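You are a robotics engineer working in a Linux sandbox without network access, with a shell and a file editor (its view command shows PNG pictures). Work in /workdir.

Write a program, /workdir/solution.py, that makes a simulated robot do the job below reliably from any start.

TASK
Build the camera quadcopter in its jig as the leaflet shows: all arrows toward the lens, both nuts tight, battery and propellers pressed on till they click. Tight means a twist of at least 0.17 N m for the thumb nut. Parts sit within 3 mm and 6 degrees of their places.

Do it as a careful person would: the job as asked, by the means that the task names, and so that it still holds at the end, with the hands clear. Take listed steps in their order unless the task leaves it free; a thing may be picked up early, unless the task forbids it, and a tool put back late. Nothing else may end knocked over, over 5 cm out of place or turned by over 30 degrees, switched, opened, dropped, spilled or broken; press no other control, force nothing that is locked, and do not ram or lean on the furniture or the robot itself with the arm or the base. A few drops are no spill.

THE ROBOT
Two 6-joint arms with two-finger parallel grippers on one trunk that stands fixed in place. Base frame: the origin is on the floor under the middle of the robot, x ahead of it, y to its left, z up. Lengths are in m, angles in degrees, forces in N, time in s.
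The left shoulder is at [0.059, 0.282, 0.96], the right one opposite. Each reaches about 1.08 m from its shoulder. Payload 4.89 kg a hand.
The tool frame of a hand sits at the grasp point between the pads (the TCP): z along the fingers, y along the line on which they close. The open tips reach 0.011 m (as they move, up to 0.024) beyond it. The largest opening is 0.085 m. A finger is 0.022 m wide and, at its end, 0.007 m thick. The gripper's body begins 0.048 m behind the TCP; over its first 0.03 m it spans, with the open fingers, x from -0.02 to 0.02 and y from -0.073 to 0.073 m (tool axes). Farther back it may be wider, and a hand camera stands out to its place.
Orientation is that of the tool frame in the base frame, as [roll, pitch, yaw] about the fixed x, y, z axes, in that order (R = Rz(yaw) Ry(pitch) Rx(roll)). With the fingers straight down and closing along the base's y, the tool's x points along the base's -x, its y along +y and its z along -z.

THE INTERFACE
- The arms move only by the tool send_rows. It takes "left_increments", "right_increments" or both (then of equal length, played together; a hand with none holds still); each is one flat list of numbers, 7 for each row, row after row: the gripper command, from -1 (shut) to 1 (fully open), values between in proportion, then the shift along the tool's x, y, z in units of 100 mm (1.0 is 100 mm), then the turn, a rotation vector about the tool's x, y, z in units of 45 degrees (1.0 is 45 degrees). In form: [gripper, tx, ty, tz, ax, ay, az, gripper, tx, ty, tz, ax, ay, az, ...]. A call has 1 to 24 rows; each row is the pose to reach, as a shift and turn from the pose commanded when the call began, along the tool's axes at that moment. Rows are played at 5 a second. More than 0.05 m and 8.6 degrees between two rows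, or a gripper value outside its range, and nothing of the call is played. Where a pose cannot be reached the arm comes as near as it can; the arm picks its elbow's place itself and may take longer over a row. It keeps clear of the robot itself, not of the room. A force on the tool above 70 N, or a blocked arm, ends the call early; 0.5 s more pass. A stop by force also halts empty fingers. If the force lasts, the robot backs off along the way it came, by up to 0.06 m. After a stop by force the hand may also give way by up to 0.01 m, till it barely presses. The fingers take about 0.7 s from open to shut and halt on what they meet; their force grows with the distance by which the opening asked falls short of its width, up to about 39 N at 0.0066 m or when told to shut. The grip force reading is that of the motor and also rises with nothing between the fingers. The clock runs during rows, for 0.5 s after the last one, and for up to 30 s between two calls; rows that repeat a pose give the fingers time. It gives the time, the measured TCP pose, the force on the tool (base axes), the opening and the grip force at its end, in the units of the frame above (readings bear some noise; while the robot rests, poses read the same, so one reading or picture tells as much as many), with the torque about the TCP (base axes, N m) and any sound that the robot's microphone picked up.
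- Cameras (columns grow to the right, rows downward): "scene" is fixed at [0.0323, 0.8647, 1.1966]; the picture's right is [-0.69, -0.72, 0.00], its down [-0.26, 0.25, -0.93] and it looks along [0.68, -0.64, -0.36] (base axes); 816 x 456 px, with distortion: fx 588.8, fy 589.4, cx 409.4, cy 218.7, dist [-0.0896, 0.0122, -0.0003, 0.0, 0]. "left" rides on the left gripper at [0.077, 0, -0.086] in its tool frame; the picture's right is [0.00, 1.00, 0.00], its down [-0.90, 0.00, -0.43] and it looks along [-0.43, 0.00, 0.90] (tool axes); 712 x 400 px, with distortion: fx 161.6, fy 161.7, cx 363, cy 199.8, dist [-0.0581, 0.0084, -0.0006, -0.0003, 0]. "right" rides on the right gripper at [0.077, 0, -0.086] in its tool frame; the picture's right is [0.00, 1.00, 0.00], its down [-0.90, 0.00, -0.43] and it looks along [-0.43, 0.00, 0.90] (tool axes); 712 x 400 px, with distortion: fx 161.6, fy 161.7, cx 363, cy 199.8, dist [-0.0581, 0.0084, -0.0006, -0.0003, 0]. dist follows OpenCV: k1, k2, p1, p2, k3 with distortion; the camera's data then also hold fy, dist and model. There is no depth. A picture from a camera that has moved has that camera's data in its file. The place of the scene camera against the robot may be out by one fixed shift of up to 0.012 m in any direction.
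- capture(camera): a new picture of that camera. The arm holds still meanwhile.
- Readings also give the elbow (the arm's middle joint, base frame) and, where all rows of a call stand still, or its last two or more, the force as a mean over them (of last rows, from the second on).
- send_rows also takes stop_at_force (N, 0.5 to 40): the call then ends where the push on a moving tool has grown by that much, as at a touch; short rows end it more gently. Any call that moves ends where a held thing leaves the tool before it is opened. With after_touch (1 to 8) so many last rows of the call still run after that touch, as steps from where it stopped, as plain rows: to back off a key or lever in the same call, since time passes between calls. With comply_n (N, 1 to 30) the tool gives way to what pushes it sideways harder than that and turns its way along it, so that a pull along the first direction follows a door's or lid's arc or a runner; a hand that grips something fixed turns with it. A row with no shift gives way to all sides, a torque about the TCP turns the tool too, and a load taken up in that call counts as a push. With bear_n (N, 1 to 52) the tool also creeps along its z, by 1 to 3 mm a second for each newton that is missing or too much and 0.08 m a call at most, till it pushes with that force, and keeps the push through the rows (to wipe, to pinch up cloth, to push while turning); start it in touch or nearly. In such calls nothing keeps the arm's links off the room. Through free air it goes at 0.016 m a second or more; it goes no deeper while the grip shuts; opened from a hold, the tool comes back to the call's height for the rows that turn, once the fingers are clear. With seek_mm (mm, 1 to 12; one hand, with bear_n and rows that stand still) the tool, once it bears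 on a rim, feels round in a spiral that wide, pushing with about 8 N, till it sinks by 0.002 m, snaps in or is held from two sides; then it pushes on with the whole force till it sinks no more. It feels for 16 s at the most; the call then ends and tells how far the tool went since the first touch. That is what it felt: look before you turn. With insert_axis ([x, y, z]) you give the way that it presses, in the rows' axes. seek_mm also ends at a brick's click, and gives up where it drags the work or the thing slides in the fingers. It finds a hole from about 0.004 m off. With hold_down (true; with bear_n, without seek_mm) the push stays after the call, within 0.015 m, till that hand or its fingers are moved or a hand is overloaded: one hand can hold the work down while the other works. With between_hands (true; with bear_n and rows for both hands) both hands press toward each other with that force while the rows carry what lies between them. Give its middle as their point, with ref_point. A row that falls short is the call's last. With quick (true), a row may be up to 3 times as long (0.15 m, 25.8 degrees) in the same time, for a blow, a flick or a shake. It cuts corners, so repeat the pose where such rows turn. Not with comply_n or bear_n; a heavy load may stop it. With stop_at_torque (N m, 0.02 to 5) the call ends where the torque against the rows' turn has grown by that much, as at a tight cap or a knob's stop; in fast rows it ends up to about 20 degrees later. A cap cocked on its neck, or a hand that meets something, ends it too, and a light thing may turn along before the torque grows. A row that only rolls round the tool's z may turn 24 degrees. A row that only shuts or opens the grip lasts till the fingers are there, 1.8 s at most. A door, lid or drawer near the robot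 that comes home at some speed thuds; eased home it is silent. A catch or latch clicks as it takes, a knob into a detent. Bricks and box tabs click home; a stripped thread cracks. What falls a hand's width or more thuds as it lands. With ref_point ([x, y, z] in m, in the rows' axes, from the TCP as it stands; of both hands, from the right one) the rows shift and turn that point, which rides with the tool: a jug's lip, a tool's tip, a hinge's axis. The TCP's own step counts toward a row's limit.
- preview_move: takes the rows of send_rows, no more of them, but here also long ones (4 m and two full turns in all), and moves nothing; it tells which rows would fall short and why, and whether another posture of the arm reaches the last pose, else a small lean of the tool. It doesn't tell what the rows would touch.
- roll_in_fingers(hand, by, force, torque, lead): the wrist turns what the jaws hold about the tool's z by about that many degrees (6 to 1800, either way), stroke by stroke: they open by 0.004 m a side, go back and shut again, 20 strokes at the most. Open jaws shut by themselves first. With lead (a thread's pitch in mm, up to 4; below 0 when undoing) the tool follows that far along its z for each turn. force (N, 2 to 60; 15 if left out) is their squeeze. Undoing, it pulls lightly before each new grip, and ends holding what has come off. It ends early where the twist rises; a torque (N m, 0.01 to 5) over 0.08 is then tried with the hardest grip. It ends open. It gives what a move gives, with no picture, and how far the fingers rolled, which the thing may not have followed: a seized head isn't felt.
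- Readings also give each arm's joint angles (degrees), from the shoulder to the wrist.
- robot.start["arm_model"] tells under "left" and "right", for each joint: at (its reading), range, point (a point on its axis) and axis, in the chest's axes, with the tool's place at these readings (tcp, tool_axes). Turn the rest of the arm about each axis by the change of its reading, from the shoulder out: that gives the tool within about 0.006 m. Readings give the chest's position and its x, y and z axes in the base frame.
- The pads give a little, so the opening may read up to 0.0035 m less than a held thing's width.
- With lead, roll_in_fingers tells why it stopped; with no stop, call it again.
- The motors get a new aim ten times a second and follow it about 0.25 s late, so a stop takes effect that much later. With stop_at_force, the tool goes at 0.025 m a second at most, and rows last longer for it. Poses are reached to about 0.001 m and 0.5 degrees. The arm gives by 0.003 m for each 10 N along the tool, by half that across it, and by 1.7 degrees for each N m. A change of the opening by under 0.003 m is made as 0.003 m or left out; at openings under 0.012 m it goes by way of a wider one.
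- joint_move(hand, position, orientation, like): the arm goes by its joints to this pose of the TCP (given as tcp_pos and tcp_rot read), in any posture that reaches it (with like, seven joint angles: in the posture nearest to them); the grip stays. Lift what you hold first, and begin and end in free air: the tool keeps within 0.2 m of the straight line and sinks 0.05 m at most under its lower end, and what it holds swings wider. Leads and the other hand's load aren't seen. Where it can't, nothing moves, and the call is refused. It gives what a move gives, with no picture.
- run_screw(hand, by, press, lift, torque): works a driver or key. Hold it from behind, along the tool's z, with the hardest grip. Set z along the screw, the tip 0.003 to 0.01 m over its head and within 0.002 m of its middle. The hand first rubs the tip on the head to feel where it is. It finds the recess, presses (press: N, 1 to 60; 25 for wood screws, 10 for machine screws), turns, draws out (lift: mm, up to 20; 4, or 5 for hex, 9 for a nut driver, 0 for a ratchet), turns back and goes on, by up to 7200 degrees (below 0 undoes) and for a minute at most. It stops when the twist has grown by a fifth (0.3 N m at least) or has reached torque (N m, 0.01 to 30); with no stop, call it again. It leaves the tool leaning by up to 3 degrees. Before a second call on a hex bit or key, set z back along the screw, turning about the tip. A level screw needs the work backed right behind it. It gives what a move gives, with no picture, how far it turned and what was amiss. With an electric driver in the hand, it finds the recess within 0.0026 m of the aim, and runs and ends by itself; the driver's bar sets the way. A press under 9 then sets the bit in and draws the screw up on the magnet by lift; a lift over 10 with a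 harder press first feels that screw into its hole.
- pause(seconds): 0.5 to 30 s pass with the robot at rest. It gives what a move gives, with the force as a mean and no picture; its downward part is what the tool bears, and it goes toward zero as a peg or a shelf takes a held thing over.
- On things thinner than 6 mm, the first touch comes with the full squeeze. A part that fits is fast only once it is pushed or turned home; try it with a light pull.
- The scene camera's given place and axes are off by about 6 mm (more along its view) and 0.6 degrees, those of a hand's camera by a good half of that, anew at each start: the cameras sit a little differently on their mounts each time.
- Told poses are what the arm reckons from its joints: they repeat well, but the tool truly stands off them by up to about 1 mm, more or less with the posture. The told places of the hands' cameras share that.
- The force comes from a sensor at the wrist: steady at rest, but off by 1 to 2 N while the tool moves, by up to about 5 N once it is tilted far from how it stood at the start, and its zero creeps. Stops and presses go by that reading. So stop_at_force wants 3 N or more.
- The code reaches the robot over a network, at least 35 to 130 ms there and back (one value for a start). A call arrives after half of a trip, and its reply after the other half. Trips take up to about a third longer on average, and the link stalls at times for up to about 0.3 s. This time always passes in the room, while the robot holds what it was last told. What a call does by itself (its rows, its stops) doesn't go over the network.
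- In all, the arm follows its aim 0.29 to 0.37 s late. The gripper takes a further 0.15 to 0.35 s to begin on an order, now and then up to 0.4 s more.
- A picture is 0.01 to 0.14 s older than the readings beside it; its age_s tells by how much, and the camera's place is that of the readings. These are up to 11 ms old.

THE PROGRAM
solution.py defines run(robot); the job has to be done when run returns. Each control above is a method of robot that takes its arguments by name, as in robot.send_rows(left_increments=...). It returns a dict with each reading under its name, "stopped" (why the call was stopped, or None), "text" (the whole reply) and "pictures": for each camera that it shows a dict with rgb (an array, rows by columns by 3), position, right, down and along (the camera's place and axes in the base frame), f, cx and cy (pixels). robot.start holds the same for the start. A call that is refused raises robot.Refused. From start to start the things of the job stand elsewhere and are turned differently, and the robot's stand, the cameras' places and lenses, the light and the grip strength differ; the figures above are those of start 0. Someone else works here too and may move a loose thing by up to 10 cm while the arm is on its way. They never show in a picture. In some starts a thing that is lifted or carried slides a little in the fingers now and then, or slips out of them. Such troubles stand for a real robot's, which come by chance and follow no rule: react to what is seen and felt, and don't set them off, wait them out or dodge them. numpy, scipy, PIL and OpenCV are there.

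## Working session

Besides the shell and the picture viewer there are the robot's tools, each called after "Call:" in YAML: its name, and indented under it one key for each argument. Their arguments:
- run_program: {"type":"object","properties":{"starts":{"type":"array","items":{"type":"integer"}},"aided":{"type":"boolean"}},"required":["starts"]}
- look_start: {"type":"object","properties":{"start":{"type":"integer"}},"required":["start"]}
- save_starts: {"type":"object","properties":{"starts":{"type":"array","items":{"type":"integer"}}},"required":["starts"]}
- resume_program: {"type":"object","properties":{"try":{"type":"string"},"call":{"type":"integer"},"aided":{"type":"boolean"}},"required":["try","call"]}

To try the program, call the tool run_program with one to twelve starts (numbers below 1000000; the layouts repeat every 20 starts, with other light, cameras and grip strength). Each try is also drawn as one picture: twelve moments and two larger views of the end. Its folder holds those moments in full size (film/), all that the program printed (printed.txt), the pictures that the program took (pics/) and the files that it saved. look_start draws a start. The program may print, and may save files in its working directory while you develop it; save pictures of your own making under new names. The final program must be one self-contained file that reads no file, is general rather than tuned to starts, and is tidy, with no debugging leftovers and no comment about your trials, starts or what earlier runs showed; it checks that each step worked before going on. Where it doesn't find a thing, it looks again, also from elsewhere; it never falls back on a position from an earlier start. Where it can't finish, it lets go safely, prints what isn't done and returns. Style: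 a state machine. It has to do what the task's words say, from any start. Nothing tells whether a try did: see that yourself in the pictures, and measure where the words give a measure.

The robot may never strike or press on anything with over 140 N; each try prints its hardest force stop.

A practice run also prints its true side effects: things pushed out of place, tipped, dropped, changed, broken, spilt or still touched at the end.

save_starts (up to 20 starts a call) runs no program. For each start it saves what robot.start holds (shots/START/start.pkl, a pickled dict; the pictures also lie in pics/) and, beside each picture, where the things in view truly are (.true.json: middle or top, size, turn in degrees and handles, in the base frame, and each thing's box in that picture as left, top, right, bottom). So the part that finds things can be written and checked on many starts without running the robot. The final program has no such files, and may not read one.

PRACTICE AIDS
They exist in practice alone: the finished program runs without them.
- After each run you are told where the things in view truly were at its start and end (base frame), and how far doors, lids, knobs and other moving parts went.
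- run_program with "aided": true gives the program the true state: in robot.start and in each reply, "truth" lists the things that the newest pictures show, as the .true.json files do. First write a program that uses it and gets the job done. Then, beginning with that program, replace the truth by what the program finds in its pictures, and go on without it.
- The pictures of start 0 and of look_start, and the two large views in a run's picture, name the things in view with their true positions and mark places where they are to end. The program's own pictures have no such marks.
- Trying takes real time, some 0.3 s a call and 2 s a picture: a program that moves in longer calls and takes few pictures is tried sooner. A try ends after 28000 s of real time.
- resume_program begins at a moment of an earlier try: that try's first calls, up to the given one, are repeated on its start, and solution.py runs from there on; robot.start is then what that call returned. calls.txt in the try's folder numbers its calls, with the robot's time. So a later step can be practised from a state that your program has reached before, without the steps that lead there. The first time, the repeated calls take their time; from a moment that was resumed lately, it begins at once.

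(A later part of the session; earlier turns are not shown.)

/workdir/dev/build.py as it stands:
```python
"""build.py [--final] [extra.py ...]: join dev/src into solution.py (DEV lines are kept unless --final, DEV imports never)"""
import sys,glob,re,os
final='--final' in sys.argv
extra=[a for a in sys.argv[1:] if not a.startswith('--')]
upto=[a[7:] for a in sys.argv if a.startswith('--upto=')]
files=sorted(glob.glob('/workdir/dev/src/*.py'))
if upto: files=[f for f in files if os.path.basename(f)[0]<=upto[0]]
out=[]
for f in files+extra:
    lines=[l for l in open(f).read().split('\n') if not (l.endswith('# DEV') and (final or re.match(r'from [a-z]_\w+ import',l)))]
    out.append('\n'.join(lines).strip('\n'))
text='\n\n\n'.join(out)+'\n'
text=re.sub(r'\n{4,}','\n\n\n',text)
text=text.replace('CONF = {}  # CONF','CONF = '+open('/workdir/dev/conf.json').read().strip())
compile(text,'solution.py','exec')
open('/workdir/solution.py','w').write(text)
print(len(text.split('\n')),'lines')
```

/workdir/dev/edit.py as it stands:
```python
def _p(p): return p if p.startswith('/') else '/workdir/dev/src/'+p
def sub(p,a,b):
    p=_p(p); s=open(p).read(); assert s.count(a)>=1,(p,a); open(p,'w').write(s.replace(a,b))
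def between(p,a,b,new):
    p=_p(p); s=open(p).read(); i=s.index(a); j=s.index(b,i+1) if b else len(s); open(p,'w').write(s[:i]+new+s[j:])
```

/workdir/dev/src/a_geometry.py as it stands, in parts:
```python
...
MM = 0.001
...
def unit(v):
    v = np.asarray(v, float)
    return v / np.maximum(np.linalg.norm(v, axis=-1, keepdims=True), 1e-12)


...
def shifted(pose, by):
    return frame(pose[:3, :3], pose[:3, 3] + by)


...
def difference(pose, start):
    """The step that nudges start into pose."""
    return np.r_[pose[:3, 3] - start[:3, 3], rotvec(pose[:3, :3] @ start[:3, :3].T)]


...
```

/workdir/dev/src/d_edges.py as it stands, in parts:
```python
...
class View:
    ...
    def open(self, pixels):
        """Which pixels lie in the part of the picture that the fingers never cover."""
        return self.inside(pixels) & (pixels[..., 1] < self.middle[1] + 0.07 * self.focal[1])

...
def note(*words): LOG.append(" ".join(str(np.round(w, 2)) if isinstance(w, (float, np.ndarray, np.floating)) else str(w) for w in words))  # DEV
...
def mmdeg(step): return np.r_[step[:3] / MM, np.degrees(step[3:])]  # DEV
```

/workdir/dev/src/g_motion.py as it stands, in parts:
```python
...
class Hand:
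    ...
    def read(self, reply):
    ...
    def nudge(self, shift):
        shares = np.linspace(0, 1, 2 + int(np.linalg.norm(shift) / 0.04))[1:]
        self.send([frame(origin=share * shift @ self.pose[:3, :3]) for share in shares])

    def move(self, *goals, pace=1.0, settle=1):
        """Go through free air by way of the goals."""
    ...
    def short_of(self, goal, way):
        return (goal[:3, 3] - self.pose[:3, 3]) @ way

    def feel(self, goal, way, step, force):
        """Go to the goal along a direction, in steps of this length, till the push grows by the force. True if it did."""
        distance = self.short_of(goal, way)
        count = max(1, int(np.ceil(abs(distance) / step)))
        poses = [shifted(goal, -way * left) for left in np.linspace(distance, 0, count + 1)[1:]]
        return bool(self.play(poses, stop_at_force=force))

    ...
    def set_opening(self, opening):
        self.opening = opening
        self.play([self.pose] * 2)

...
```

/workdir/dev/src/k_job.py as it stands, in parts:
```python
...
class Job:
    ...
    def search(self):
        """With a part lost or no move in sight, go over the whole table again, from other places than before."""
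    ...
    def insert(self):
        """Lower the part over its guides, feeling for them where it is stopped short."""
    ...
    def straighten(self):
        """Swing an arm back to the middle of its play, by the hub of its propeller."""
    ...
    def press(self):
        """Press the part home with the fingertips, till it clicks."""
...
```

```bash
cd /workdir; python - <<'EOF'
import sys; sys.path.insert(0,'dev')
from edit import *
between('k_job.py','    def straighten(self):','    def press(self):','''    def straighten(self):
        """Swing an arm back to the middle of its play, by the hub of its propeller; hub and hand both give a little."""
        hand, way = self.move.hand, -unit(self.swing)
        goal = shifted(self.seat @ self.move.leaving.grip.tool, 0.4 * MM * way - self.swing)
        hand.set_opening(0)
        note("held", mmdeg(difference(hand.pose, goal)), hand.force, hand.width / MM)  # DEV
        if not hand.feel(goal, way, MM, 12):
            note("halfway", hand.short_of(goal, way) / MM, hand.force)  # DEV
            hand.nudge(way * np.clip(hand.short_of(goal, way), 0, 1.5 * MM))
        note("swung", self.swing / MM, hand.short_of(goal, way) / MM, hand.force, hand.width / MM)  # DEV
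        return self.release

''')
EOF
echo '{"stop":99}' > dev/conf.json; python dev/build.py dev/exp/harness.py
```

```text
2592 lines
```

Call:
run_program:
  starts: [181,182,183,184,185,186,187,188]

```text
start 181: the program ran to its end; ended at 1204 s after 564 calls; force stops 0; side effects: none; picture: runs/027_start181/film.png
truly, at the start (base frame, m): motor arm middle [0.562, 0.028, 0.762], turned -100.0 degrees; motor arm middle [0.67, 0.208, 0.762], turned -54.0 degrees; motor arm middle [0.637, 0.346, 0.762], turned 47.0 degrees; motor arm middle [0.577, 0.472, 0.762], turned -130.0 degrees; clamp plate middle [0.857, -0.008, 0.756], turned -167.0 degrees; speed controller middle [0.739, -0.457, 0.744], turned -56.0 degrees; flight controller middle [0.69, -0.354, 0.744], turned 11.0 degrees; flight camera middle [0.618, -0.393, 0.751], turned 33.0 degrees; spacer sleeve middle [0.872, -0.329, 0.753], turned 40.0 degrees; spacer sleeve middle [0.969, -0.195, 0.753], turned -80.0 degrees; top deck middle [0.776, -0.212, 0.758], turned -90.0 degrees; green propeller middle [0.734, 0.332, 0.746], turned -103.0 degrees; orange propeller middle [0.859, 0.169, 0.746], turned -166.0 degrees; green propeller middle [0.91, 0.377, 0.746], turned -177.0 degrees; orange propeller middle [0.874, 0.443, 0.746], turned 142.0 degrees; thumb nut middle [0.553, -0.123, 0.747], turned 106.0 degrees
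truly, at the end (base frame, m): motor arm middle [0.68, 0.001, 0.78], turned -135.0 degrees; motor arm middle [0.778, 0.099, 0.78], turned 45.0 degrees; motor arm middle [0.779, 0.001, 0.78], turned -44.0 degrees; motor arm middle [0.681, 0.099, 0.78], turned 135.0 degrees; clamp plate middle [0.718, 0.05, 0.78], turned -90.0 degrees; speed controller middle [0.73, 0.05, 0.776], turned -90.0 degrees; flight controller middle [0.73, 0.051, 0.785], turned -90.0 degrees; flight camera middle [0.659, 0.051, 0.783], turned -90.0 degrees; top deck middle [0.721, 0.051, 0.803], turned -90.0 degrees; green propeller middle [0.652, 0.127, 0.794], turned 136.0 degrees; orange propeller middle [0.651, -0.028, 0.794], turned -137.0 degrees; orange propeller middle [0.807, 0.128, 0.794], turned -136.0 degrees; thumb nut middle [0.686, 0.05, 0.807], turned -7.0 degrees; yellow battery middle [0.729, 0.051, 0.812], turned -89.0 degrees
The quadcopter is built.
real 1310 cpu 56 seated 18

start 182: the program ran to its end; ended at 1379 s after 631 calls; force stops 0; side effects: none; picture: runs/027_start182/film.png
truly, at the start (base frame, m): motor arm middle [0.569, 0.168, 0.762], turned 26.0 degrees; motor arm middle [0.608, 0.393, 0.762], turned -177.0 degrees; motor arm middle [0.5, 0.241, 0.762], turned -1.0 degrees; motor arm middle [0.471, 0.366, 0.762], turned -68.0 degrees; clamp plate middle [0.647, -0.445, 0.752], turned 135.0 degrees; speed controller middle [0.796, -0.32, 0.744], turned 67.0 degrees; flight controller middle [0.864, -0.381, 0.744], turned 71.0 degrees; flight camera middle [0.51, -0.082, 0.751], turned 7.0 degrees; spacer sleeve middle [0.781, -0.406, 0.753], turned -137.0 degrees; spacer sleeve middle [0.495, -0.226, 0.753], turned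 71.0 degrees; top deck middle [0.668, -0.324, 0.758], turned -87.0 degrees; green propeller middle [0.62, 0.054, 0.752], turned 40.0 degrees; orange propeller middle [0.761, 0.254, 0.754], turned 37.0 degrees; green propeller middle [0.769, -0.005, 0.746], turned -111.0 degrees; orange propeller middle [0.692, -0.168, 0.746], turned 6.0 degrees; thumb nut middle [0.44, 0.016, 0.747], turned -97.0 degrees
truly, at the end (base frame, m): motor arm middle [0.679, -0.002, 0.78], turned 44.0 degrees; motor arm middle [0.581, -0.099, 0.78], turned -135.0 degrees; motor arm middle [0.679, -0.099, 0.78], turned -44.0 degrees; motor arm middle [0.58, -0.001, 0.78], turned 135.0 degrees; clamp plate middle [0.618, -0.05, 0.78], turned -90.0 degrees; speed controller middle [0.63, -0.05, 0.776], turned -90.0 degrees; flight controller middle [0.63, -0.05, 0.785], turned -90.0 degrees; flight camera middle [0.559, -0.05, 0.783], turned -90.0 degrees; spacer sleeve middle [0.674, -0.05, 0.785], turned -120.0 degrees; spacer sleeve middle [0.586, -0.05, 0.785], turned 54.0 degrees; top deck middle [0.621, -0.05, 0.803], turned -90.0 degrees; green propeller middle [0.552, 0.028, 0.794], turned -43.0 degrees; orange propeller middle [0.708, 0.027, 0.794], turned 42.0 degrees; green propeller middle [0.708, -0.127, 0.794], turned 138.0 degrees; orange propeller middle [0.552, -0.128, 0.794], turned 44.0 degrees; thumb nut middle [0.674, -0.05, 0.808], turned 169.0 degrees
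Setback in aim: the clamp plate slipped out of the fingers
The quadcopter is built.
real 1507 cpu 84 seated 18

start 183: the program ran to its end; ended at 1337 s after 640 calls; force stops 0; side effects: none; picture: runs/027_start183/film.png
truly, at the start (base frame, m): motor arm middle [0.477, 0.213, 0.762], turned -159.0 degrees; motor arm middle [0.552, 0.305, 0.762], turned 18.0 degrees; motor arm middle [0.523, 0.376, 0.762], turned -6.0 degrees; motor arm middle [0.506, 0.526, 0.762], turned 64.0 degrees; clamp plate middle [0.462, 0.09, 0.757], turned 7.0 degrees; speed controller middle [0.726, -0.267, 0.744], turned 163.0 degrees; flight controller middle [0.466, 0.008, 0.744], turned -143.0 degrees; flight camera middle [0.588, -0.202, 0.751], turned 148.0 degrees; spacer sleeve middle [0.804, 0.068, 0.753], turned 165.0 degrees; spacer sleeve middle [0.416, -0.079, 0.753], turned -32.0 degrees; top deck middle [0.688, -0.133, 0.758], turned -85.0 degrees; green propeller middle [0.743, 0.485, 0.746], turned 119.0 degrees; orange propeller middle [0.59, 0.481, 0.746], turned -73.0 degrees; green propeller middle [0.685, 0.227, 0.746], turned 13.0 degrees; orange propeller middle [0.785, 0.249, 0.746], turned -87.0 degrees; thumb nut middle [0.64, -0.303, 0.747], turned 149.0 degrees
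truly, at the end (base frame, m): motor arm middle [0.58, 0.052, 0.78], turned -136.0 degrees; motor arm middle [0.679, 0.051, 0.78], turned -45.0 degrees; motor arm middle [0.679, 0.149, 0.78], turned 44.0 degrees; motor arm middle [0.581, 0.15, 0.78], turned 135.0 degrees; clamp plate middle [0.618, 0.101, 0.78], turned -90.0 degrees; speed controller middle [0.63, 0.101, 0.776], turned -90.0 degrees; flight controller middle [0.63, 0.101, 0.785], turned -90.0 degrees; flight camera middle [0.559, 0.101, 0.783], turned -90.0 degrees; spacer sleeve middle [0.585, 0.101, 0.785], turned -176.0 degrees; spacer sleeve middle [0.673, 0.101, 0.785], turned -20.0 degrees; top deck middle [0.621, 0.101, 0.803], turned -90.0 degrees; green propeller middle [0.552, 0.178, 0.794], turned 137.0 degrees; orange propeller middle [0.551, 0.023, 0.794], turned -138.0 degrees; green propeller middle [0.707, 0.023, 0.794], turned -42.0 degrees; orange propeller middle [0.708, 0.177, 0.794], turned 42.0 degrees; thumb nut middle [0.586, 0.1, 0.808], turned 133.0 degrees
Setback in take: the motor arm slipped out of the fingers
Setback in aim: the spacer sleeve slipped out of the fingers
The quadcopter is built.
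real 1435 cpu 72 seated 18

start 184: the program ran to its end; ended at 1443 s after 670 calls; force stops 0; side effects: none; picture: runs/027_start184/film.png
truly, at the start (base frame, m): motor arm middle [0.63, 0.109, 0.762], turned 89.0 degrees; motor arm middle [0.698, 0.296, 0.762], turned -117.0 degrees; motor arm middle [0.623, 0.403, 0.762], turned 1.0 degrees; motor arm middle [0.643, 0.513, 0.762], turned 133.0 degrees; clamp plate middle [0.757, -0.026, 0.763], turned -49.0 degrees; speed controller middle [0.939, -0.288, 0.744], turned -100.0 degrees; flight controller middle [0.864, -0.239, 0.744], turned 95.0 degrees; flight camera middle [0.916, 0.076, 0.751], turned -4.0 degrees; spacer sleeve middle [0.71, -0.251, 0.753], turned -7.0 degrees; spacer sleeve middle [0.607, -0.281, 0.753], turned -85.0 degrees; top deck middle [0.822, -0.145, 0.758], turned -86.0 degrees; green propeller middle [0.851, 0.508, 0.746], turned 18.0 degrees; orange propeller middle [0.652, 0.198, 0.747], turned 10.0 degrees; green propeller middle [0.912, 0.385, 0.746], turned 73.0 degrees; orange propeller middle [0.865, 0.222, 0.746], turned 12.0 degrees; thumb nut middle [0.671, -0.268, 0.747], turned -113.0 degrees
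truly, at the end (base frame, m): motor arm middle [0.828, 0.051, 0.78], turned -45.0 degrees; motor arm middle [0.731, 0.149, 0.78], turned 135.0 degrees; motor arm middle [0.73, 0.051, 0.78], turned -135.0 degrees; motor arm middle [0.828, 0.149, 0.78], turned 45.0 degrees; clamp plate middle [0.767, 0.101, 0.78], turned -90.0 degrees; speed controller middle [0.779, 0.1, 0.776], turned -90.0 degrees; flight controller middle [0.779, 0.1, 0.785], turned -90.0 degrees; flight camera middle [0.709, 0.101, 0.783], turned -91.0 degrees; spacer sleeve middle [0.736, 0.101, 0.785], turned -2.0 degrees; spacer sleeve middle [0.823, 0.1, 0.785], turned -54.0 degrees; top deck middle [0.771, 0.101, 0.803], turned -90.0 degrees; green propeller middle [0.702, 0.178, 0.794], turned -43.0 degrees; orange propeller middle [0.857, 0.178, 0.794], turned 44.0 degrees; green propeller middle [0.857, 0.023, 0.794], turned -43.0 degrees; orange propeller middle [0.702, 0.022, 0.794], turned -137.0 degrees; thumb nut middle [0.824, 0.1, 0.807], turned 118.0 degrees
Setback in aim: the motor arm slipped out of the fingers
The quadcopter is built.
real 1457 cpu 76 seated 18

start 185: the program ran to its end; ended at 1389 s after 648 calls; force stops 0; side effects: none; picture: runs/027_start185/film.png
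truly, at the start (base frame, m): motor arm middle [0.66, 0.301, 0.762], turned 5.0 degrees; motor arm middle [0.62, 0.401, 0.762], turned -169.0 degrees; motor arm middle [0.708, 0.224, 0.762], turned -3.0 degrees; motor arm middle [0.639, 0.569, 0.762], turned -41.0 degrees; clamp plate middle [0.861, -0.064, 0.765], turned -43.0 degrees; speed controller middle [0.642, 0.014, 0.744], turned 31.0 degrees; flight controller middle [0.788, -0.251, 0.744], turned -140.0 degrees; flight camera middle [0.708, -0.065, 0.751], turned -51.0 degrees; spacer sleeve middle [0.769, -0.31, 0.753], turned -49.0 degrees; spacer sleeve middle [0.704, -0.021, 0.753], turned 162.0 degrees; top deck middle [0.827, -0.171, 0.758], turned -92.0 degrees; green propeller middle [0.943, 0.443, 0.746], turned 8.0 degrees; orange propeller middle [0.769, 0.542, 0.746], turned 35.0 degrees; green propeller middle [0.793, 0.324, 0.754], turned -161.0 degrees; orange propeller middle [0.713, 0.41, 0.746], turned 88.0 degrees; thumb nut middle [0.668, -0.4, 0.747], turned 49.0 degrees
truly, at the end (base frame, m): motor arm middle [0.828, 0.051, 0.78], turned -45.0 degrees; motor arm middle [0.73, 0.052, 0.78], turned -137.0 degrees; motor arm middle [0.732, 0.15, 0.78], turned 134.0 degrees; motor arm middle [0.829, 0.148, 0.78], turned 44.0 degrees; clamp plate middle [0.768, 0.1, 0.78], turned -91.0 degrees; speed controller middle [0.78, 0.1, 0.776], turned -91.0 degrees; flight controller middle [0.78, 0.1, 0.785], turned -91.0 degrees; flight camera middle [0.709, 0.101, 0.783], turned -91.0 degrees; top deck middle [0.771, 0.101, 0.803], turned -90.0 degrees; green propeller middle [0.857, 0.022, 0.794], turned -43.0 degrees; orange propeller middle [0.701, 0.024, 0.794], turned 41.0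 degrees; green propeller middle [0.704, 0.179, 0.794], turned 136.0 degrees; orange propeller middle [0.859, 0.176, 0.794], turned 42.0 degrees; thumb nut middle [0.736, 0.1, 0.808], turned -28.0 degrees; thumb nut middle [0.824, 0.1, 0.807], turned 149.0 degrees; yellow battery middle [0.78, 0.101, 0.811], turned 90.0 degrees
Setback in aim: the speed controller slipped out of the fingers
The quadcopter is built.
real 1489 cpu 75 seated 18

start 186: the program ran to its end; ended at 1379 s after 684 calls; force stops 0; side effects: none; picture: runs/027_start186/film.png
truly, at the start (base frame, m): motor arm middle [0.857, 0.037, 0.762], turned 82.0 degrees; motor arm middle [0.67, 0.248, 0.762], turned -13.0 degrees; motor arm middle [0.648, 0.114, 0.762], turned -169.0 degrees; motor arm middle [0.799, 0.451, 0.762], turned 163.0 degrees; clamp plate middle [0.759, -0.344, 0.752], turned -90.0 degrees; speed controller middle [0.653, -0.471, 0.744], turned 136.0 degrees; flight controller middle [0.54, -0.147, 0.744], turned -64.0 degrees; flight camera middle [0.607, -0.032, 0.751], turned 41.0 degrees; spacer sleeve middle [0.504, -0.36, 0.753], turned -78.0 degrees; spacer sleeve middle [0.763, -0.177, 0.757], turned -117.0 degrees; top deck middle [0.76, -0.259, 0.758], turned -84.0 degrees; green propeller middle [0.684, 0.407, 0.746], turned -97.0 degrees; orange propeller middle [0.57, 0.44, 0.746], turned -13.0 degrees; green propeller middle [0.905, 0.287, 0.746], turned -144.0 degrees; orange propeller middle [0.716, 0.186, 0.748], turned 167.0 degrees; thumb nut middle [0.67, -0.495, 0.751], turned 13.0 degrees
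truly, at the end (base frame, m): motor arm middle [0.778, 0.049, 0.78], turned 45.0 degrees; motor arm middle [0.779, -0.048, 0.78], turned -43.0 degrees; motor arm middle [0.681, 0.049, 0.78], turned 134.0 degrees; motor arm middle [0.681, -0.049, 0.78], turned -135.0 degrees; clamp plate middle [0.718, 0.0, 0.78], turned -89.0 degrees; speed controller middle [0.73, 0.0, 0.776], turned -89.0 degrees; flight controller middle [0.731, 0.0, 0.785], turned -89.0 degrees; flight camera middle [0.66, -0.001, 0.783], turned -89.0 degrees; top deck middle [0.721, 0.001, 0.803], turned -90.0 degrees; green propeller middle [0.808, -0.076, 0.795], turned 140.0 degrees; orange propeller middle [0.652, -0.078, 0.794], turned 43.0 degrees; green propeller middle [0.653, 0.078, 0.794], turned 136.0 degrees; orange propeller middle [0.807, 0.078, 0.794], turned -137.0 degrees; thumb nut middle [0.774, 0.0, 0.808], turned -24.0 degrees; thumb nut middle [0.686, 0.0, 0.807], turned 136.0 degrees; yellow battery middle [0.73, 0.001, 0.812], turned -89.0 degrees
Setback in take: the motor arm slipped out of the fingers
The quadcopter is built.
real 1554 cpu 87 seated 18

start 187: the program ran to its end; ended at 1446 s after 651 calls; force stops 0; side effects: none; picture: runs/027_start187/film.png
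truly, at the start (base frame, m): motor arm middle [0.708, 0.069, 0.762], turned -81.0 degrees; motor arm middle [0.739, 0.236, 0.762], turned 4.0 degrees; motor arm middle [0.744, 0.345, 0.762], turned -12.0 degrees; motor arm middle [0.7, 0.457, 0.762], turned -170.0 degrees; clamp plate middle [0.853, -0.405, 0.758], turned -125.0 degrees; speed controller middle [0.794, -0.396, 0.744], turned 90.0 degrees; flight controller middle [0.984, -0.36, 0.744], turned -72.0 degrees; flight camera middle [0.695, -0.141, 0.751], turned 8.0 degrees; spacer sleeve middle [0.644, -0.263, 0.761], turned 86.0 degrees; spacer sleeve middle [0.804, -0.068, 0.759], turned -117.0 degrees; top deck middle [0.851, -0.25, 0.758], turned -103.0 degrees; green propeller middle [1.002, 0.378, 0.746], turned 48.0 degrees; orange propeller middle [0.774, 0.162, 0.746], turned 4.0 degrees; green propeller middle [0.843, 0.165, 0.747], turned -92.0 degrees; orange propeller middle [0.956, 0.12, 0.746], turned 69.0 degrees; thumb nut middle [0.665, -0.029, 0.747], turned -15.0 degrees
truly, at the end (base frame, m): motor arm middle [0.879, -0.049, 0.78], turned -44.0 degrees; motor arm middle [0.879, 0.049, 0.78], turned 45.0 degrees; motor arm middle [0.782, 0.049, 0.78], turned 135.0 degrees; motor arm middle [0.781, -0.048, 0.78], turned -136.0 degrees; clamp plate middle [0.818, 0.0, 0.78], turned -90.0 degrees; speed controller middle [0.831, 0.0, 0.776], turned -90.0 degrees; flight controller middle [0.831, 0.0, 0.785], turned -90.0 degrees; flight camera middle [0.76, 0.001, 0.783], turned -90.0 degrees; top deck middle [0.821, 0.001, 0.803], turned -90.0 degrees; green propeller middle [0.908, -0.077, 0.794], turned -43.0 degrees; orange propeller middle [0.752, -0.076, 0.794], turned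 42.0 degrees; green propeller middle [0.753, 0.078, 0.794], turned -43.0 degrees; orange propeller middle [0.907, 0.078, 0.794], turned 43.0 degrees; thumb nut middle [0.874, 0.0, 0.807], turned -179.0 degrees; thumb nut middle [0.786, 0.0, 0.808], turned 123.0 degrees; yellow battery middle [0.83, 0.0, 0.812], turned 90.0 degrees
The quadcopter is built.
real 1543 cpu 86 seated 18

start 188: the program ran to its end; ended at 1327 s after 597 calls; force stops 0; side effects: none; picture: runs/027_start188/film.png
truly, at the start (base frame, m): motor arm middle [0.648, 0.296, 0.762], turned -76.0 degrees; motor arm middle [0.545, 0.284, 0.762], turned 4.0 degrees; motor arm middle [0.583, 0.426, 0.762], turned 88.0 degrees; motor arm middle [0.507, 0.128, 0.762], turned 112.0 degrees; clamp plate middle [0.479, -0.088, 0.752], turned -176.0 degrees; speed controller middle [0.811, 0.09, 0.744], turned 64.0 degrees; flight controller middle [0.814, -0.282, 0.744], turned 107.0 degrees; flight camera middle [0.865, -0.066, 0.751], turned 166.0 degrees; spacer sleeve middle [0.474, 0.043, 0.753], turned 117.0 degrees; spacer sleeve middle [0.648, -0.22, 0.753], turned 57.0 degrees; top deck middle [0.714, -0.149, 0.758], turned -92.0 degrees; green propeller middle [0.82, 0.464, 0.754], turned -20.0 degrees; orange propeller middle [0.822, 0.23, 0.746], turned 172.0 degrees; green propeller middle [0.817, 0.303, 0.753], turned 173.0 degrees; orange propeller middle [0.81, 0.562, 0.746], turned 45.0 degrees; thumb nut middle [0.647, -0.286, 0.747], turned -100.0 degrees
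truly, at the end (base frame, m): motor arm middle [0.728, 0.149, 0.78], turned 45.0 degrees; motor arm middle [0.631, 0.051, 0.78], turned -134.0 degrees; motor arm middle [0.729, 0.052, 0.78], turned -44.0 degrees; motor arm middle [0.63, 0.149, 0.78], turned 135.0 degrees; clamp plate middle [0.668, 0.1, 0.78], turned -90.0 degrees; flight camera middle [0.609, 0.1, 0.783], turned -90.0 degrees; spacer sleeve middle [0.636, 0.1, 0.785], turned 79.0 degrees; top deck middle [0.67, 0.1, 0.803], turned -89.0 degrees; green propeller middle [0.758, 0.024, 0.794], turned -42.0 degrees; orange propeller middle [0.603, 0.022, 0.794], turned -137.0 degrees; green propeller middle [0.602, 0.178, 0.794], turned 137.0 degrees; orange propeller middle [0.757, 0.178, 0.794], turned 43.0 degrees; thumb nut middle [0.636, 0.1, 0.808], turned 113.0 degrees; yellow battery middle [0.679, 0.1, 0.811], turned 91.0 degrees
The quadcopter is built.
real 1500 cpu 71 seated 18
```

```bash
cd /workdir; for s in 181 182 183 184 185 186 187 188; do echo "== $s"; grep "^swing\|^swung\|^halfway" runs/027_start$s/log.txt | tr -s ' ' | tr '\n' ';' | cut -c1-700; echo; done; grep -n "^== \(push\|press\|straighten\)\|^pushed\|^pressed\|heard\|^swing" runs/027_start186/log.txt | tail -32 | cut -c1-150
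```

```text
== 181
swing [ 0.38 -0.12 0.04];swing [-0.59 2.25 0.05];halfway 1.65 [ 4.6 2.4 -0.6];swung [1.59 1.59 0. ] 1.23 [ 5.8 4.1 -0.3] 13.5;swing [-0.13 2.02 -0.06];halfway 1.72 [ 3.4 3.4 -0.3];swung [ 1.44 1.42 -0. ] 1.37 [ 4.8 3. -0.1] 13.5;swing [-0.71 -0.44 -0.02];swing [-0.88 0.06 0.04];

== 182
swing [-0.65 0.57 -0.03];swing [-0.44 1.67 -0.1 ];halfway 0.35 [2. 2. 0.2];swung [1.17 1.19 0. ] 0.21 [1.7 2. 0.1] 13.3;swing [-0.42 1.5 0.07];halfway 1.0 [0.9 3.3 0.2];swung [1.06 1.06 0. ] 0.64 [2. 4.2 0.5] 13.6;swing [-0.74 -1.07 -0.04];swing [ 0.05 0.16 -0.1 ];

== 183
swing [-0.07 -0.2 -0.05];swing [-0.07 2.23 -0.21];halfway 0.97 [1.9 2. 0.6];swung [ 1.58 1.57 -0. ] 0.55 [2.5 2.8 0.7] 13.7;swing [-0.15 1.61 -0.01];halfway 1.07 [0.9 5.4 1.4];swung [ 1.15 1.13 -0. ] 0.65 [1.3 5.3 1.5] 13.7;swing [-0.55 -1.22 0.08];halfway 0.72 [ 1.9 -2.7 1. ];swung [ 0.86 -0.87 0. ] 0.51 [ 1.5 -2.6 0.6] 13.7;swing [-0.88 -1.05 -0.03];swing [-0.32 0. -0.07];

== 184
swing [ 0.38 1.63 -0.05];halfway 1.19 [ 4. -3.3 0.3];swung [ 1.15 -1.16 0. ] 0.84 [ 4.8 -3. 0.4] 13.3;swing [ 0.52 0.74 -0.1 ];swing [-0.58 0.02 0.17];swing [-1.1 0.46 0.03];swing [-0.43 0.43 -0.02];

== 185
swing [-0.68 -1.03 -0.03];swing [-0.71 0.55 0.05];swing [-1.07 -0.8 -0.05];swing [-0.81 1.56 -0.02];halfway 0.98 [-1. -2. 0.3];swung [-1.11 -1.09 -0. ] 0.56 [-1.3 -4.4 0.4] 13.7;swing [-0.92 1.42 0.04];halfway 1.47 [-1.9 -3.6 1.9];swung [-1.02 -0.98 -0. ] 1.04 [-1.9 -6.1 1.6] 13.2;

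== 186
swing [ 0.09 -0.65 -0.03];swing [-0.7 2.63 0.19];halfway 1.49 [6.5 4.4 1.1];swung [ 1.86 1.86 -0. ] 0.78 [8.5 5.8 1.1] 13.1;swing [-0.67 0.79 0.26];swing [-0.4 -1.39 -0.19];halfway 0.81 [ 1.8 -0.7 -1.3];swung [ 0.99 -0.98 0. ] 0.45 [ 3.5 -2.3 -0.9] 13.1;swing [-0.57 -1.09 -0.06];swing [-0.13 -2.17 0.05];halfway 1.16 [ 4.3 1.7 -0.4];swung [ 1.53 1.53 -0. ] 0.52 [ 4.8 2.7 -0.3] 13.4;swing [-0.27 -0.99 -0. ];

== 187
swing [-0.45 -0.21 0.03];swing [-0.02 1.84 -0.06];halfway 1.69 [ 3.8 0.7 -0.8];swung [1.31 1.3 0. ] 1.34 [ 4.3 1.5 -1.3] 13.2;swing [-0.18 1.04 0.11];swing [-1.18 1.9 0.04];halfway 0.64 [-3. 1.8 -0.6];swung [-1.34 1.35 -0. ] 0.5 [-2.4 1.4 -0.4] 13.9;swing [-1.11 0.79 0.1 ];swing [-1.04 0.01 -0.02];

== 188
swing [-0.63 1.34 0.03];halfway 0.49 [ 0.6 -2.2 -0.4];swung [ 0.93 -0.95 -0. ] 0.28 [ 2.1 -1.5 0. ] 13.5;swing [-0.32 0.56 0.05];swing [-0.61 1.38 -0.11];halfway 0.51 [1.9 0.9 0.1];swung [ 0.98 0.96 -0. ] 0.22 [2.1 1.9 0.2] 13.5;swing [-0.09 0.44 -0.1 ];swing [-0.56 -1.12 -0.05];halfway 0.94 [ 1.6 -0.2 -0.4];swung [ 0.79 -0.8 0. ] 0.58 [ 2.2 -1.2 -0.2] 13.5;swing [-0.38 -0.88 0.03];swing [ 0.73 -1.41 -0.11];halfway 1.0 [ 2.1 1.9 -0.7];swung [ 1.01 0.99 -0. ] 0.08 [ 3.4 3.3 -0.7] 13.3;swing [ 0.35 -0.75 -0.08];

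502:== push t=1174 call=539 cpu=76
503:   > 540 send_rows {'stop_at_force': 26} heard: snap
506:pushed [ 0.36 -0.37 -0.41  0.   -0.29 -0.08] 1
532:== push t=1212 call=565 cpu=78
533:   > 566 send_rows {'stop_at_force': 26} heard: snap | stopped in row 11 (left hand): F
534:pushed [ 0.09  0.25 -0.87 -0.14 -0.14  0.01] 1
540:swing [ 0.09 -0.65 -0.03]
562:== push t=1250 call=589 cpu=80
563:   > 590 send_rows {'stop_at_force': 26} heard: snap
566:   > 591 send_rows {} heard: pop
567:pushed [0.31 0.18 0.61 0.16 0.02 0.25] 1
573:swing [-0.7   2.63  0.19]
575:== straighten t=1264 call=599 cpu=81
588:swing [-0.67  0.79  0.26]
608:== push t=1302 call=629 cpu=82
609:   > 630 send_rows {'stop_at_force': 26} heard: snap
612:pushed [ 0.2   0.33 -0.24 -0.23 -0.33 -0.04] 1
618:swing [-0.4  -1.39 -0.19]
620:== straighten t=1316 call=639 cpu=83
629:swing [-0.57 -1.09 -0.06]
649:== push t=1351 call=663 cpu=85
650:   > 664 send_rows {'stop_at_force': 26} heard: snap | stopped in row 11 (left hand): F
651:pushed [ 0.63  0.15 -0.43 -0.29 -0.56  0.11] 1
657:swing [-0.13 -2.17  0.05]
659:== straighten t=1365 call=672 cpu=86
668:swing [-0.27 -0.99 -0.  ]
```

```bash
cd /workdir; sed -n 556,592p runs/027_start186/log.txt | cut -c1-170; grep -l "pop" runs/*/log.txt; grep -h -o "heard: [a-z, ]*" runs/*/log.txt | sort | uniq -c; for f in $(grep -l "pop" runs/*/log.txt); do echo $f; grep -B4 -A2 "pop" $f | cut -c1-150; done
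```

```text
lag [-1.76 -1.   -0.23] [ 0.14 -0.14 -0.41] [ 0.2  0.5 -1.2]
slide [-0.31  0.16 -1.38 -0.01 -0.48  0.59] px 1.44 [0.87 0.7  0.68 0.69 0.67 0.63 0.68 0.67 0.58]
seat [ 1.49  2.21 -0.01  0.    0.    2.07] 0.75
== insert t=1244 call=587 cpu=80
   > 589 send_rows {'stop_at_force': 4} stopped in row 16 (left hand): F
felt [-0.09 -0.62  0.81 -0.18 -0.21  0.25] [ 0.1  0.3 -0.4]
== push t=1250 call=589 cpu=80
   > 590 send_rows {'stop_at_force': 26} heard: snap
lag [ -1.79   0.65 -14.49] [-0.15  0.13  0.  ] [ 2.6 -0.4 22.9]
lag [ -1.79   0.65 -14.49] [-0.15  0.13  0.  ] [ 2.6 -0.4 22.9]
   > 591 send_rows {} heard: pop
pushed [0.31 0.18 0.61 0.16 0.02 0.25] 1
== release t=1254 call=591 cpu=80
== verify t=1256 call=593 cpu=80
seat [ 1.24  1.84 -0.06  0.    0.    1.87] 0.58
verify [-0.08 -0.02  0.39 -0.02 -0.02 -0.24] 0.64 [0.64 0.69]
seat [ 0.29 -0.09 -0.24  0.    0.01 -0.31] 0.52
swing [-0.7   2.63  0.19]
== regrip t=1259 call=597 cpu=81
== straighten t=1264 call=599 cpu=81
held [ 2.    2.2   0.06 -0.28 -0.01 -0.01] [-0.4  0.6  0.3] 13.4
lag [-2.   -1.3  -0.16] [-0.21  0.06 -0.09] [3.9 5.1 2.3]
lag [-1.8  -1.1  -0.26] [-0.21  0.06 -0.09] [3.2 4.4 2.2]
halfway 1.49 [6.5 4.4 1.1]
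swung [ 1.86  1.86 -0.  ] 0.78 [8.5 5.8 1.1] 13.1
== release t=1270 call=604 cpu=81
lag [3.2  3.21 1.3 ] [ 0.  -0.   0.1] [ 0.1  0.6 -1.7]
lag [3.3  3.11 1.4 ] [0. 0. 0.] [ 0.   0.5 -1.4]
== verify t=1274 call=608 cpu=81
seat [ 0.16  0.83 -0.06  0.    0.    0.77] 0.54
verify [-0.22 -0.41  0.32 -0.05 -0.06  0.28] 0.67 [0.67 0.67]
seat [ 0.27 -0.   -0.31  0.    0.   -0.14] 0.58
swing [-0.67  0.79  0.26]
== record t=1278 call=612 cpu=81
== choose t=1278 call=612 cpu=81
CHECKPOINT 612 seated 16
choose orange propeller fit left 2.58 0 [0.72 0.19 0.75] [0.81 0.08 0.81] tilts [7. 0. 7. 0.]
runs/027_start186/log.txt
      1 heard: pop
    125 heard: snap
    106 heard: snap 
      4 heard: thud 
runs/027_start186/log.txt
== push t=1250 call=589 cpu=80
   > 590 send_rows {'stop_at_force': 26} heard: snap
lag [ -1.79   0.65 -14.49] [-0.15  0.13  0.  ] [ 2.6 -0.4 22.9]
lag [ -1.79   0.65 -14.49] [-0.15  0.13  0.  ] [ 2.6 -0.4 22.9]
   > 591 send_rows {} heard: pop
pushed [0.31 0.18 0.61 0.16 0.02 0.25] 1
== release t=1254 call=591 cpu=80
```

```bash
cd /workdir; python - <<'EOF'
import glob,re,numpy as np
rows={}
for f in glob.glob('runs/02[1-7]*/log.txt')+glob.glob('runs/019*/log.txt')+glob.glob('runs/020*/log.txt'):
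    L=open(f).read().split('\n'); kind=None
    for i,l in enumerate(L):
        if l.startswith('choose'): kind=l.split()[1]
        if l.startswith('== push'):
            blk=[]
            for m in L[i+1:]:
                if m.startswith('=='): break
                blk.append(m)
            t=' '.join(blk); p=re.search(r'pushed \[([^]]*)\] (\d)',t)
            if not p: continue
            z=float(p.group(1).split()[2]); row=re.search(r'stopped in row (\d+)',t)
            rows.setdefault(('bat' if kind=='battery' else 'prop','stop' if row else 'nostop',p.group(2)),[]).append(z)
for k,v in sorted(rows.items()): print(k,len(v),np.percentile(v,[0,10,50,90,100]).round(2))
EOF
grep -h "^pressed" runs/02*/log.txt runs/019*/log.txt | awk '{print $2, $(NF-1)}' | sort | uniq -c; grep -n CHECKPOINT runs/027_start186/log.txt | tail -8; grep -n "^rolled\|roll_in" runs/027_start186/log.txt | cut -c1-260 | head -30; sed -n 1,16p dev/src/a_geometry.py
```

```text
('bat', 'nostop', '0') 2 [1.73 1.82 2.2  2.57 2.66]
('bat', 'nostop', '1') 29 [-0.78 -0.74 -0.52 -0.32  2.41]
('bat', 'stop', '1') 3 [-0.9  -0.89 -0.85 -0.72 -0.69]
('prop', 'nostop', '0') 1 [-0.52 -0.52 -0.52 -0.52 -0.52]
('prop', 'nostop', '1') 71 [-5.01 -1.9  -1.   -0.05  0.61]
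('prop', 'stop', '0') 6 [-1.37 -1.16 -0.6   1.64  3.05]
('prop', 'stop', '1') 62 [-4.9  -1.86 -1.14 -0.19  0.2 ]
      1 26 0
      7 26 1
      1 38 1
405:CHECKPOINT 454 seated 11
443:CHECKPOINT 487 seated 12
485:CHECKPOINT 523 seated 13
513:CHECKPOINT 547 seated 14
543:CHECKPOINT 572 seated 15
591:CHECKPOINT 612 seated 16
632:CHECKPOINT 648 seated 17
671:CHECKPOINT 681 seated 18
423:   > 470 roll_in_fingers {'hand': 'right', 'by': 420, 'lead': 1, 'torque': 0.26} fingers rolled: 420.0 | strokes: 4
424:rolled [-0.4   0.5   4.89] 37.1 [-0.4  0.2  0.2] 179.5
425:   > 472 roll_in_fingers {'hand': 'right', 'by': 420, 'lead': 1, 'torque': 0.26} fingers rolled: 420.0 | strokes: 4
426:rolled [-0.4  -0.1  -0.91] 36.8 [0.  0.4 0.4] 179.42
427:   > 474 roll_in_fingers {'hand': 'right', 'by': 420, 'lead': 1, 'torque': 0.26} fingers rolled: 420.0 | strokes: 4
428:rolled [-0.4  -0.3  -1.41] 35.8 [-0.1  1.3  0.1] 178.96
429:   > 476 roll_in_fingers {'hand': 'right', 'by': 420, 'lead': 1, 'torque': 0.26} fingers rolled: 420.0 | strokes: 4
430:rolled [-0.3  -0.2  -1.71] 35.8 [-0.4 -0.3  0.6] 178.36
431:   > 478 roll_in_fingers {'hand': 'right', 'by': 420, 'lead': 1, 'torque': 0.26} fingers rolled: 420.0 | strokes: 4
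432:rolled [-0.3  -0.7  -1.01] 35.8 [-0.4  0.7  0.6] 178.7
433:   > 480 roll_in_fingers {'hand': 'right', 'by': 420, 'lead': 1, 'torque': 0.26} fingers rolled: 96.0 | strokes: 3 | stopped: the twist at the wrist rose to the torque asked for
434:rolled [-0.6  -0.3  -0.41] 35.8 [ 0.3 -0.5 -0.4] 178.9
435:   > 481 roll_in_fingers {'hand': 'right', 'by': 420, 'lead': 1, 'torque': 0.26} fingers rolled: 1.0 | strokes: 2 | stopped: the twist at the wrist rose to the torque asked for
436:rolled [-0.7   0.   -0.41] 35.8 [-0.3  0.3  0.7] 179.0
465:   > 507 roll_in_fingers {'hand': 'left', 'by': 420, 'lead': 1, 'torque': 0.26} fingers rolled: 420.0 | strokes: 4
466:rolled [-0.1  -0.3   4.83] 35.5 [ 0.1 -0.4 -0.4] 179.4
467:   > 509 roll_in_fingers {'hand': 'left', 'by': 420, 'lead': 1, 'torque': 0.26} fingers rolled: 420.0 | strokes: 4
468:rolled [ 0.4  -0.1  -1.27] 35.8 [ 0.  -0.3 -0.3] 179.68
469:   > 511 roll_in_fingers {'hand': 'left', 'by': 420, 'lead': 1, 'torque': 0.26} fingers rolled: 420.0 | strokes: 4
470:rolled [ 0.2  -0.4  -0.27] 35.8 [ 0.5 -0.1 -0.4] 179.02
471:   > 512 roll_in_fingers {'hand': 'left', 'by': 420, 'lead': 1, 'torque': 0.26} fingers rolled: 420.0 | strokes: 4
472:rolled [-0.1  -0.4  -1.37] 35.8 [ 0.1  0.1 -0.5] 178.47
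473:   > 514 roll_in_fingers {'hand': 'left', 'by': 420, 'lead': 1, 'torque': 0.26} fingers rolled: 420.0 | strokes: 4
474:rolled [-0.2  -0.4  -1.37] 35.8 [-0.1 -0.4 -1.3] 178.8
475:   > 516 roll_in_fingers {'hand': 'left', 'by': 420, 'lead': 1, 'torque': 0.26} fingers rolled: 148.0 | strokes: 3 | stopped: the twist at the wrist rose to the torque asked for
476:rolled [ 0.2   0.1  -0.47] 35.8 [ 0.4  0.5 -0.7] 178.28
477:   > 517 roll_in_fingers {'hand': 'left', 'by': 420, 'lead': 1, 'torque': 0.26} fingers rolled: 0.0 | strokes: 2 | stopped: the twist at the wrist rose to the torque asked for
478:rolled [ 0.2   0.   -0.47] 35.8 [-0.4  0.  -0.8] 178.3
import copy
import functools
import itertools

import cv2
import numpy as np
from scipy import ndimage
from scipy.spatial import ConvexHull, cKDTree
from scipy.spatial.transform import Rotation

MM = 0.001
X, Y, Z = np.eye(3)


# ---------------------------------------------------------------- geometry
```

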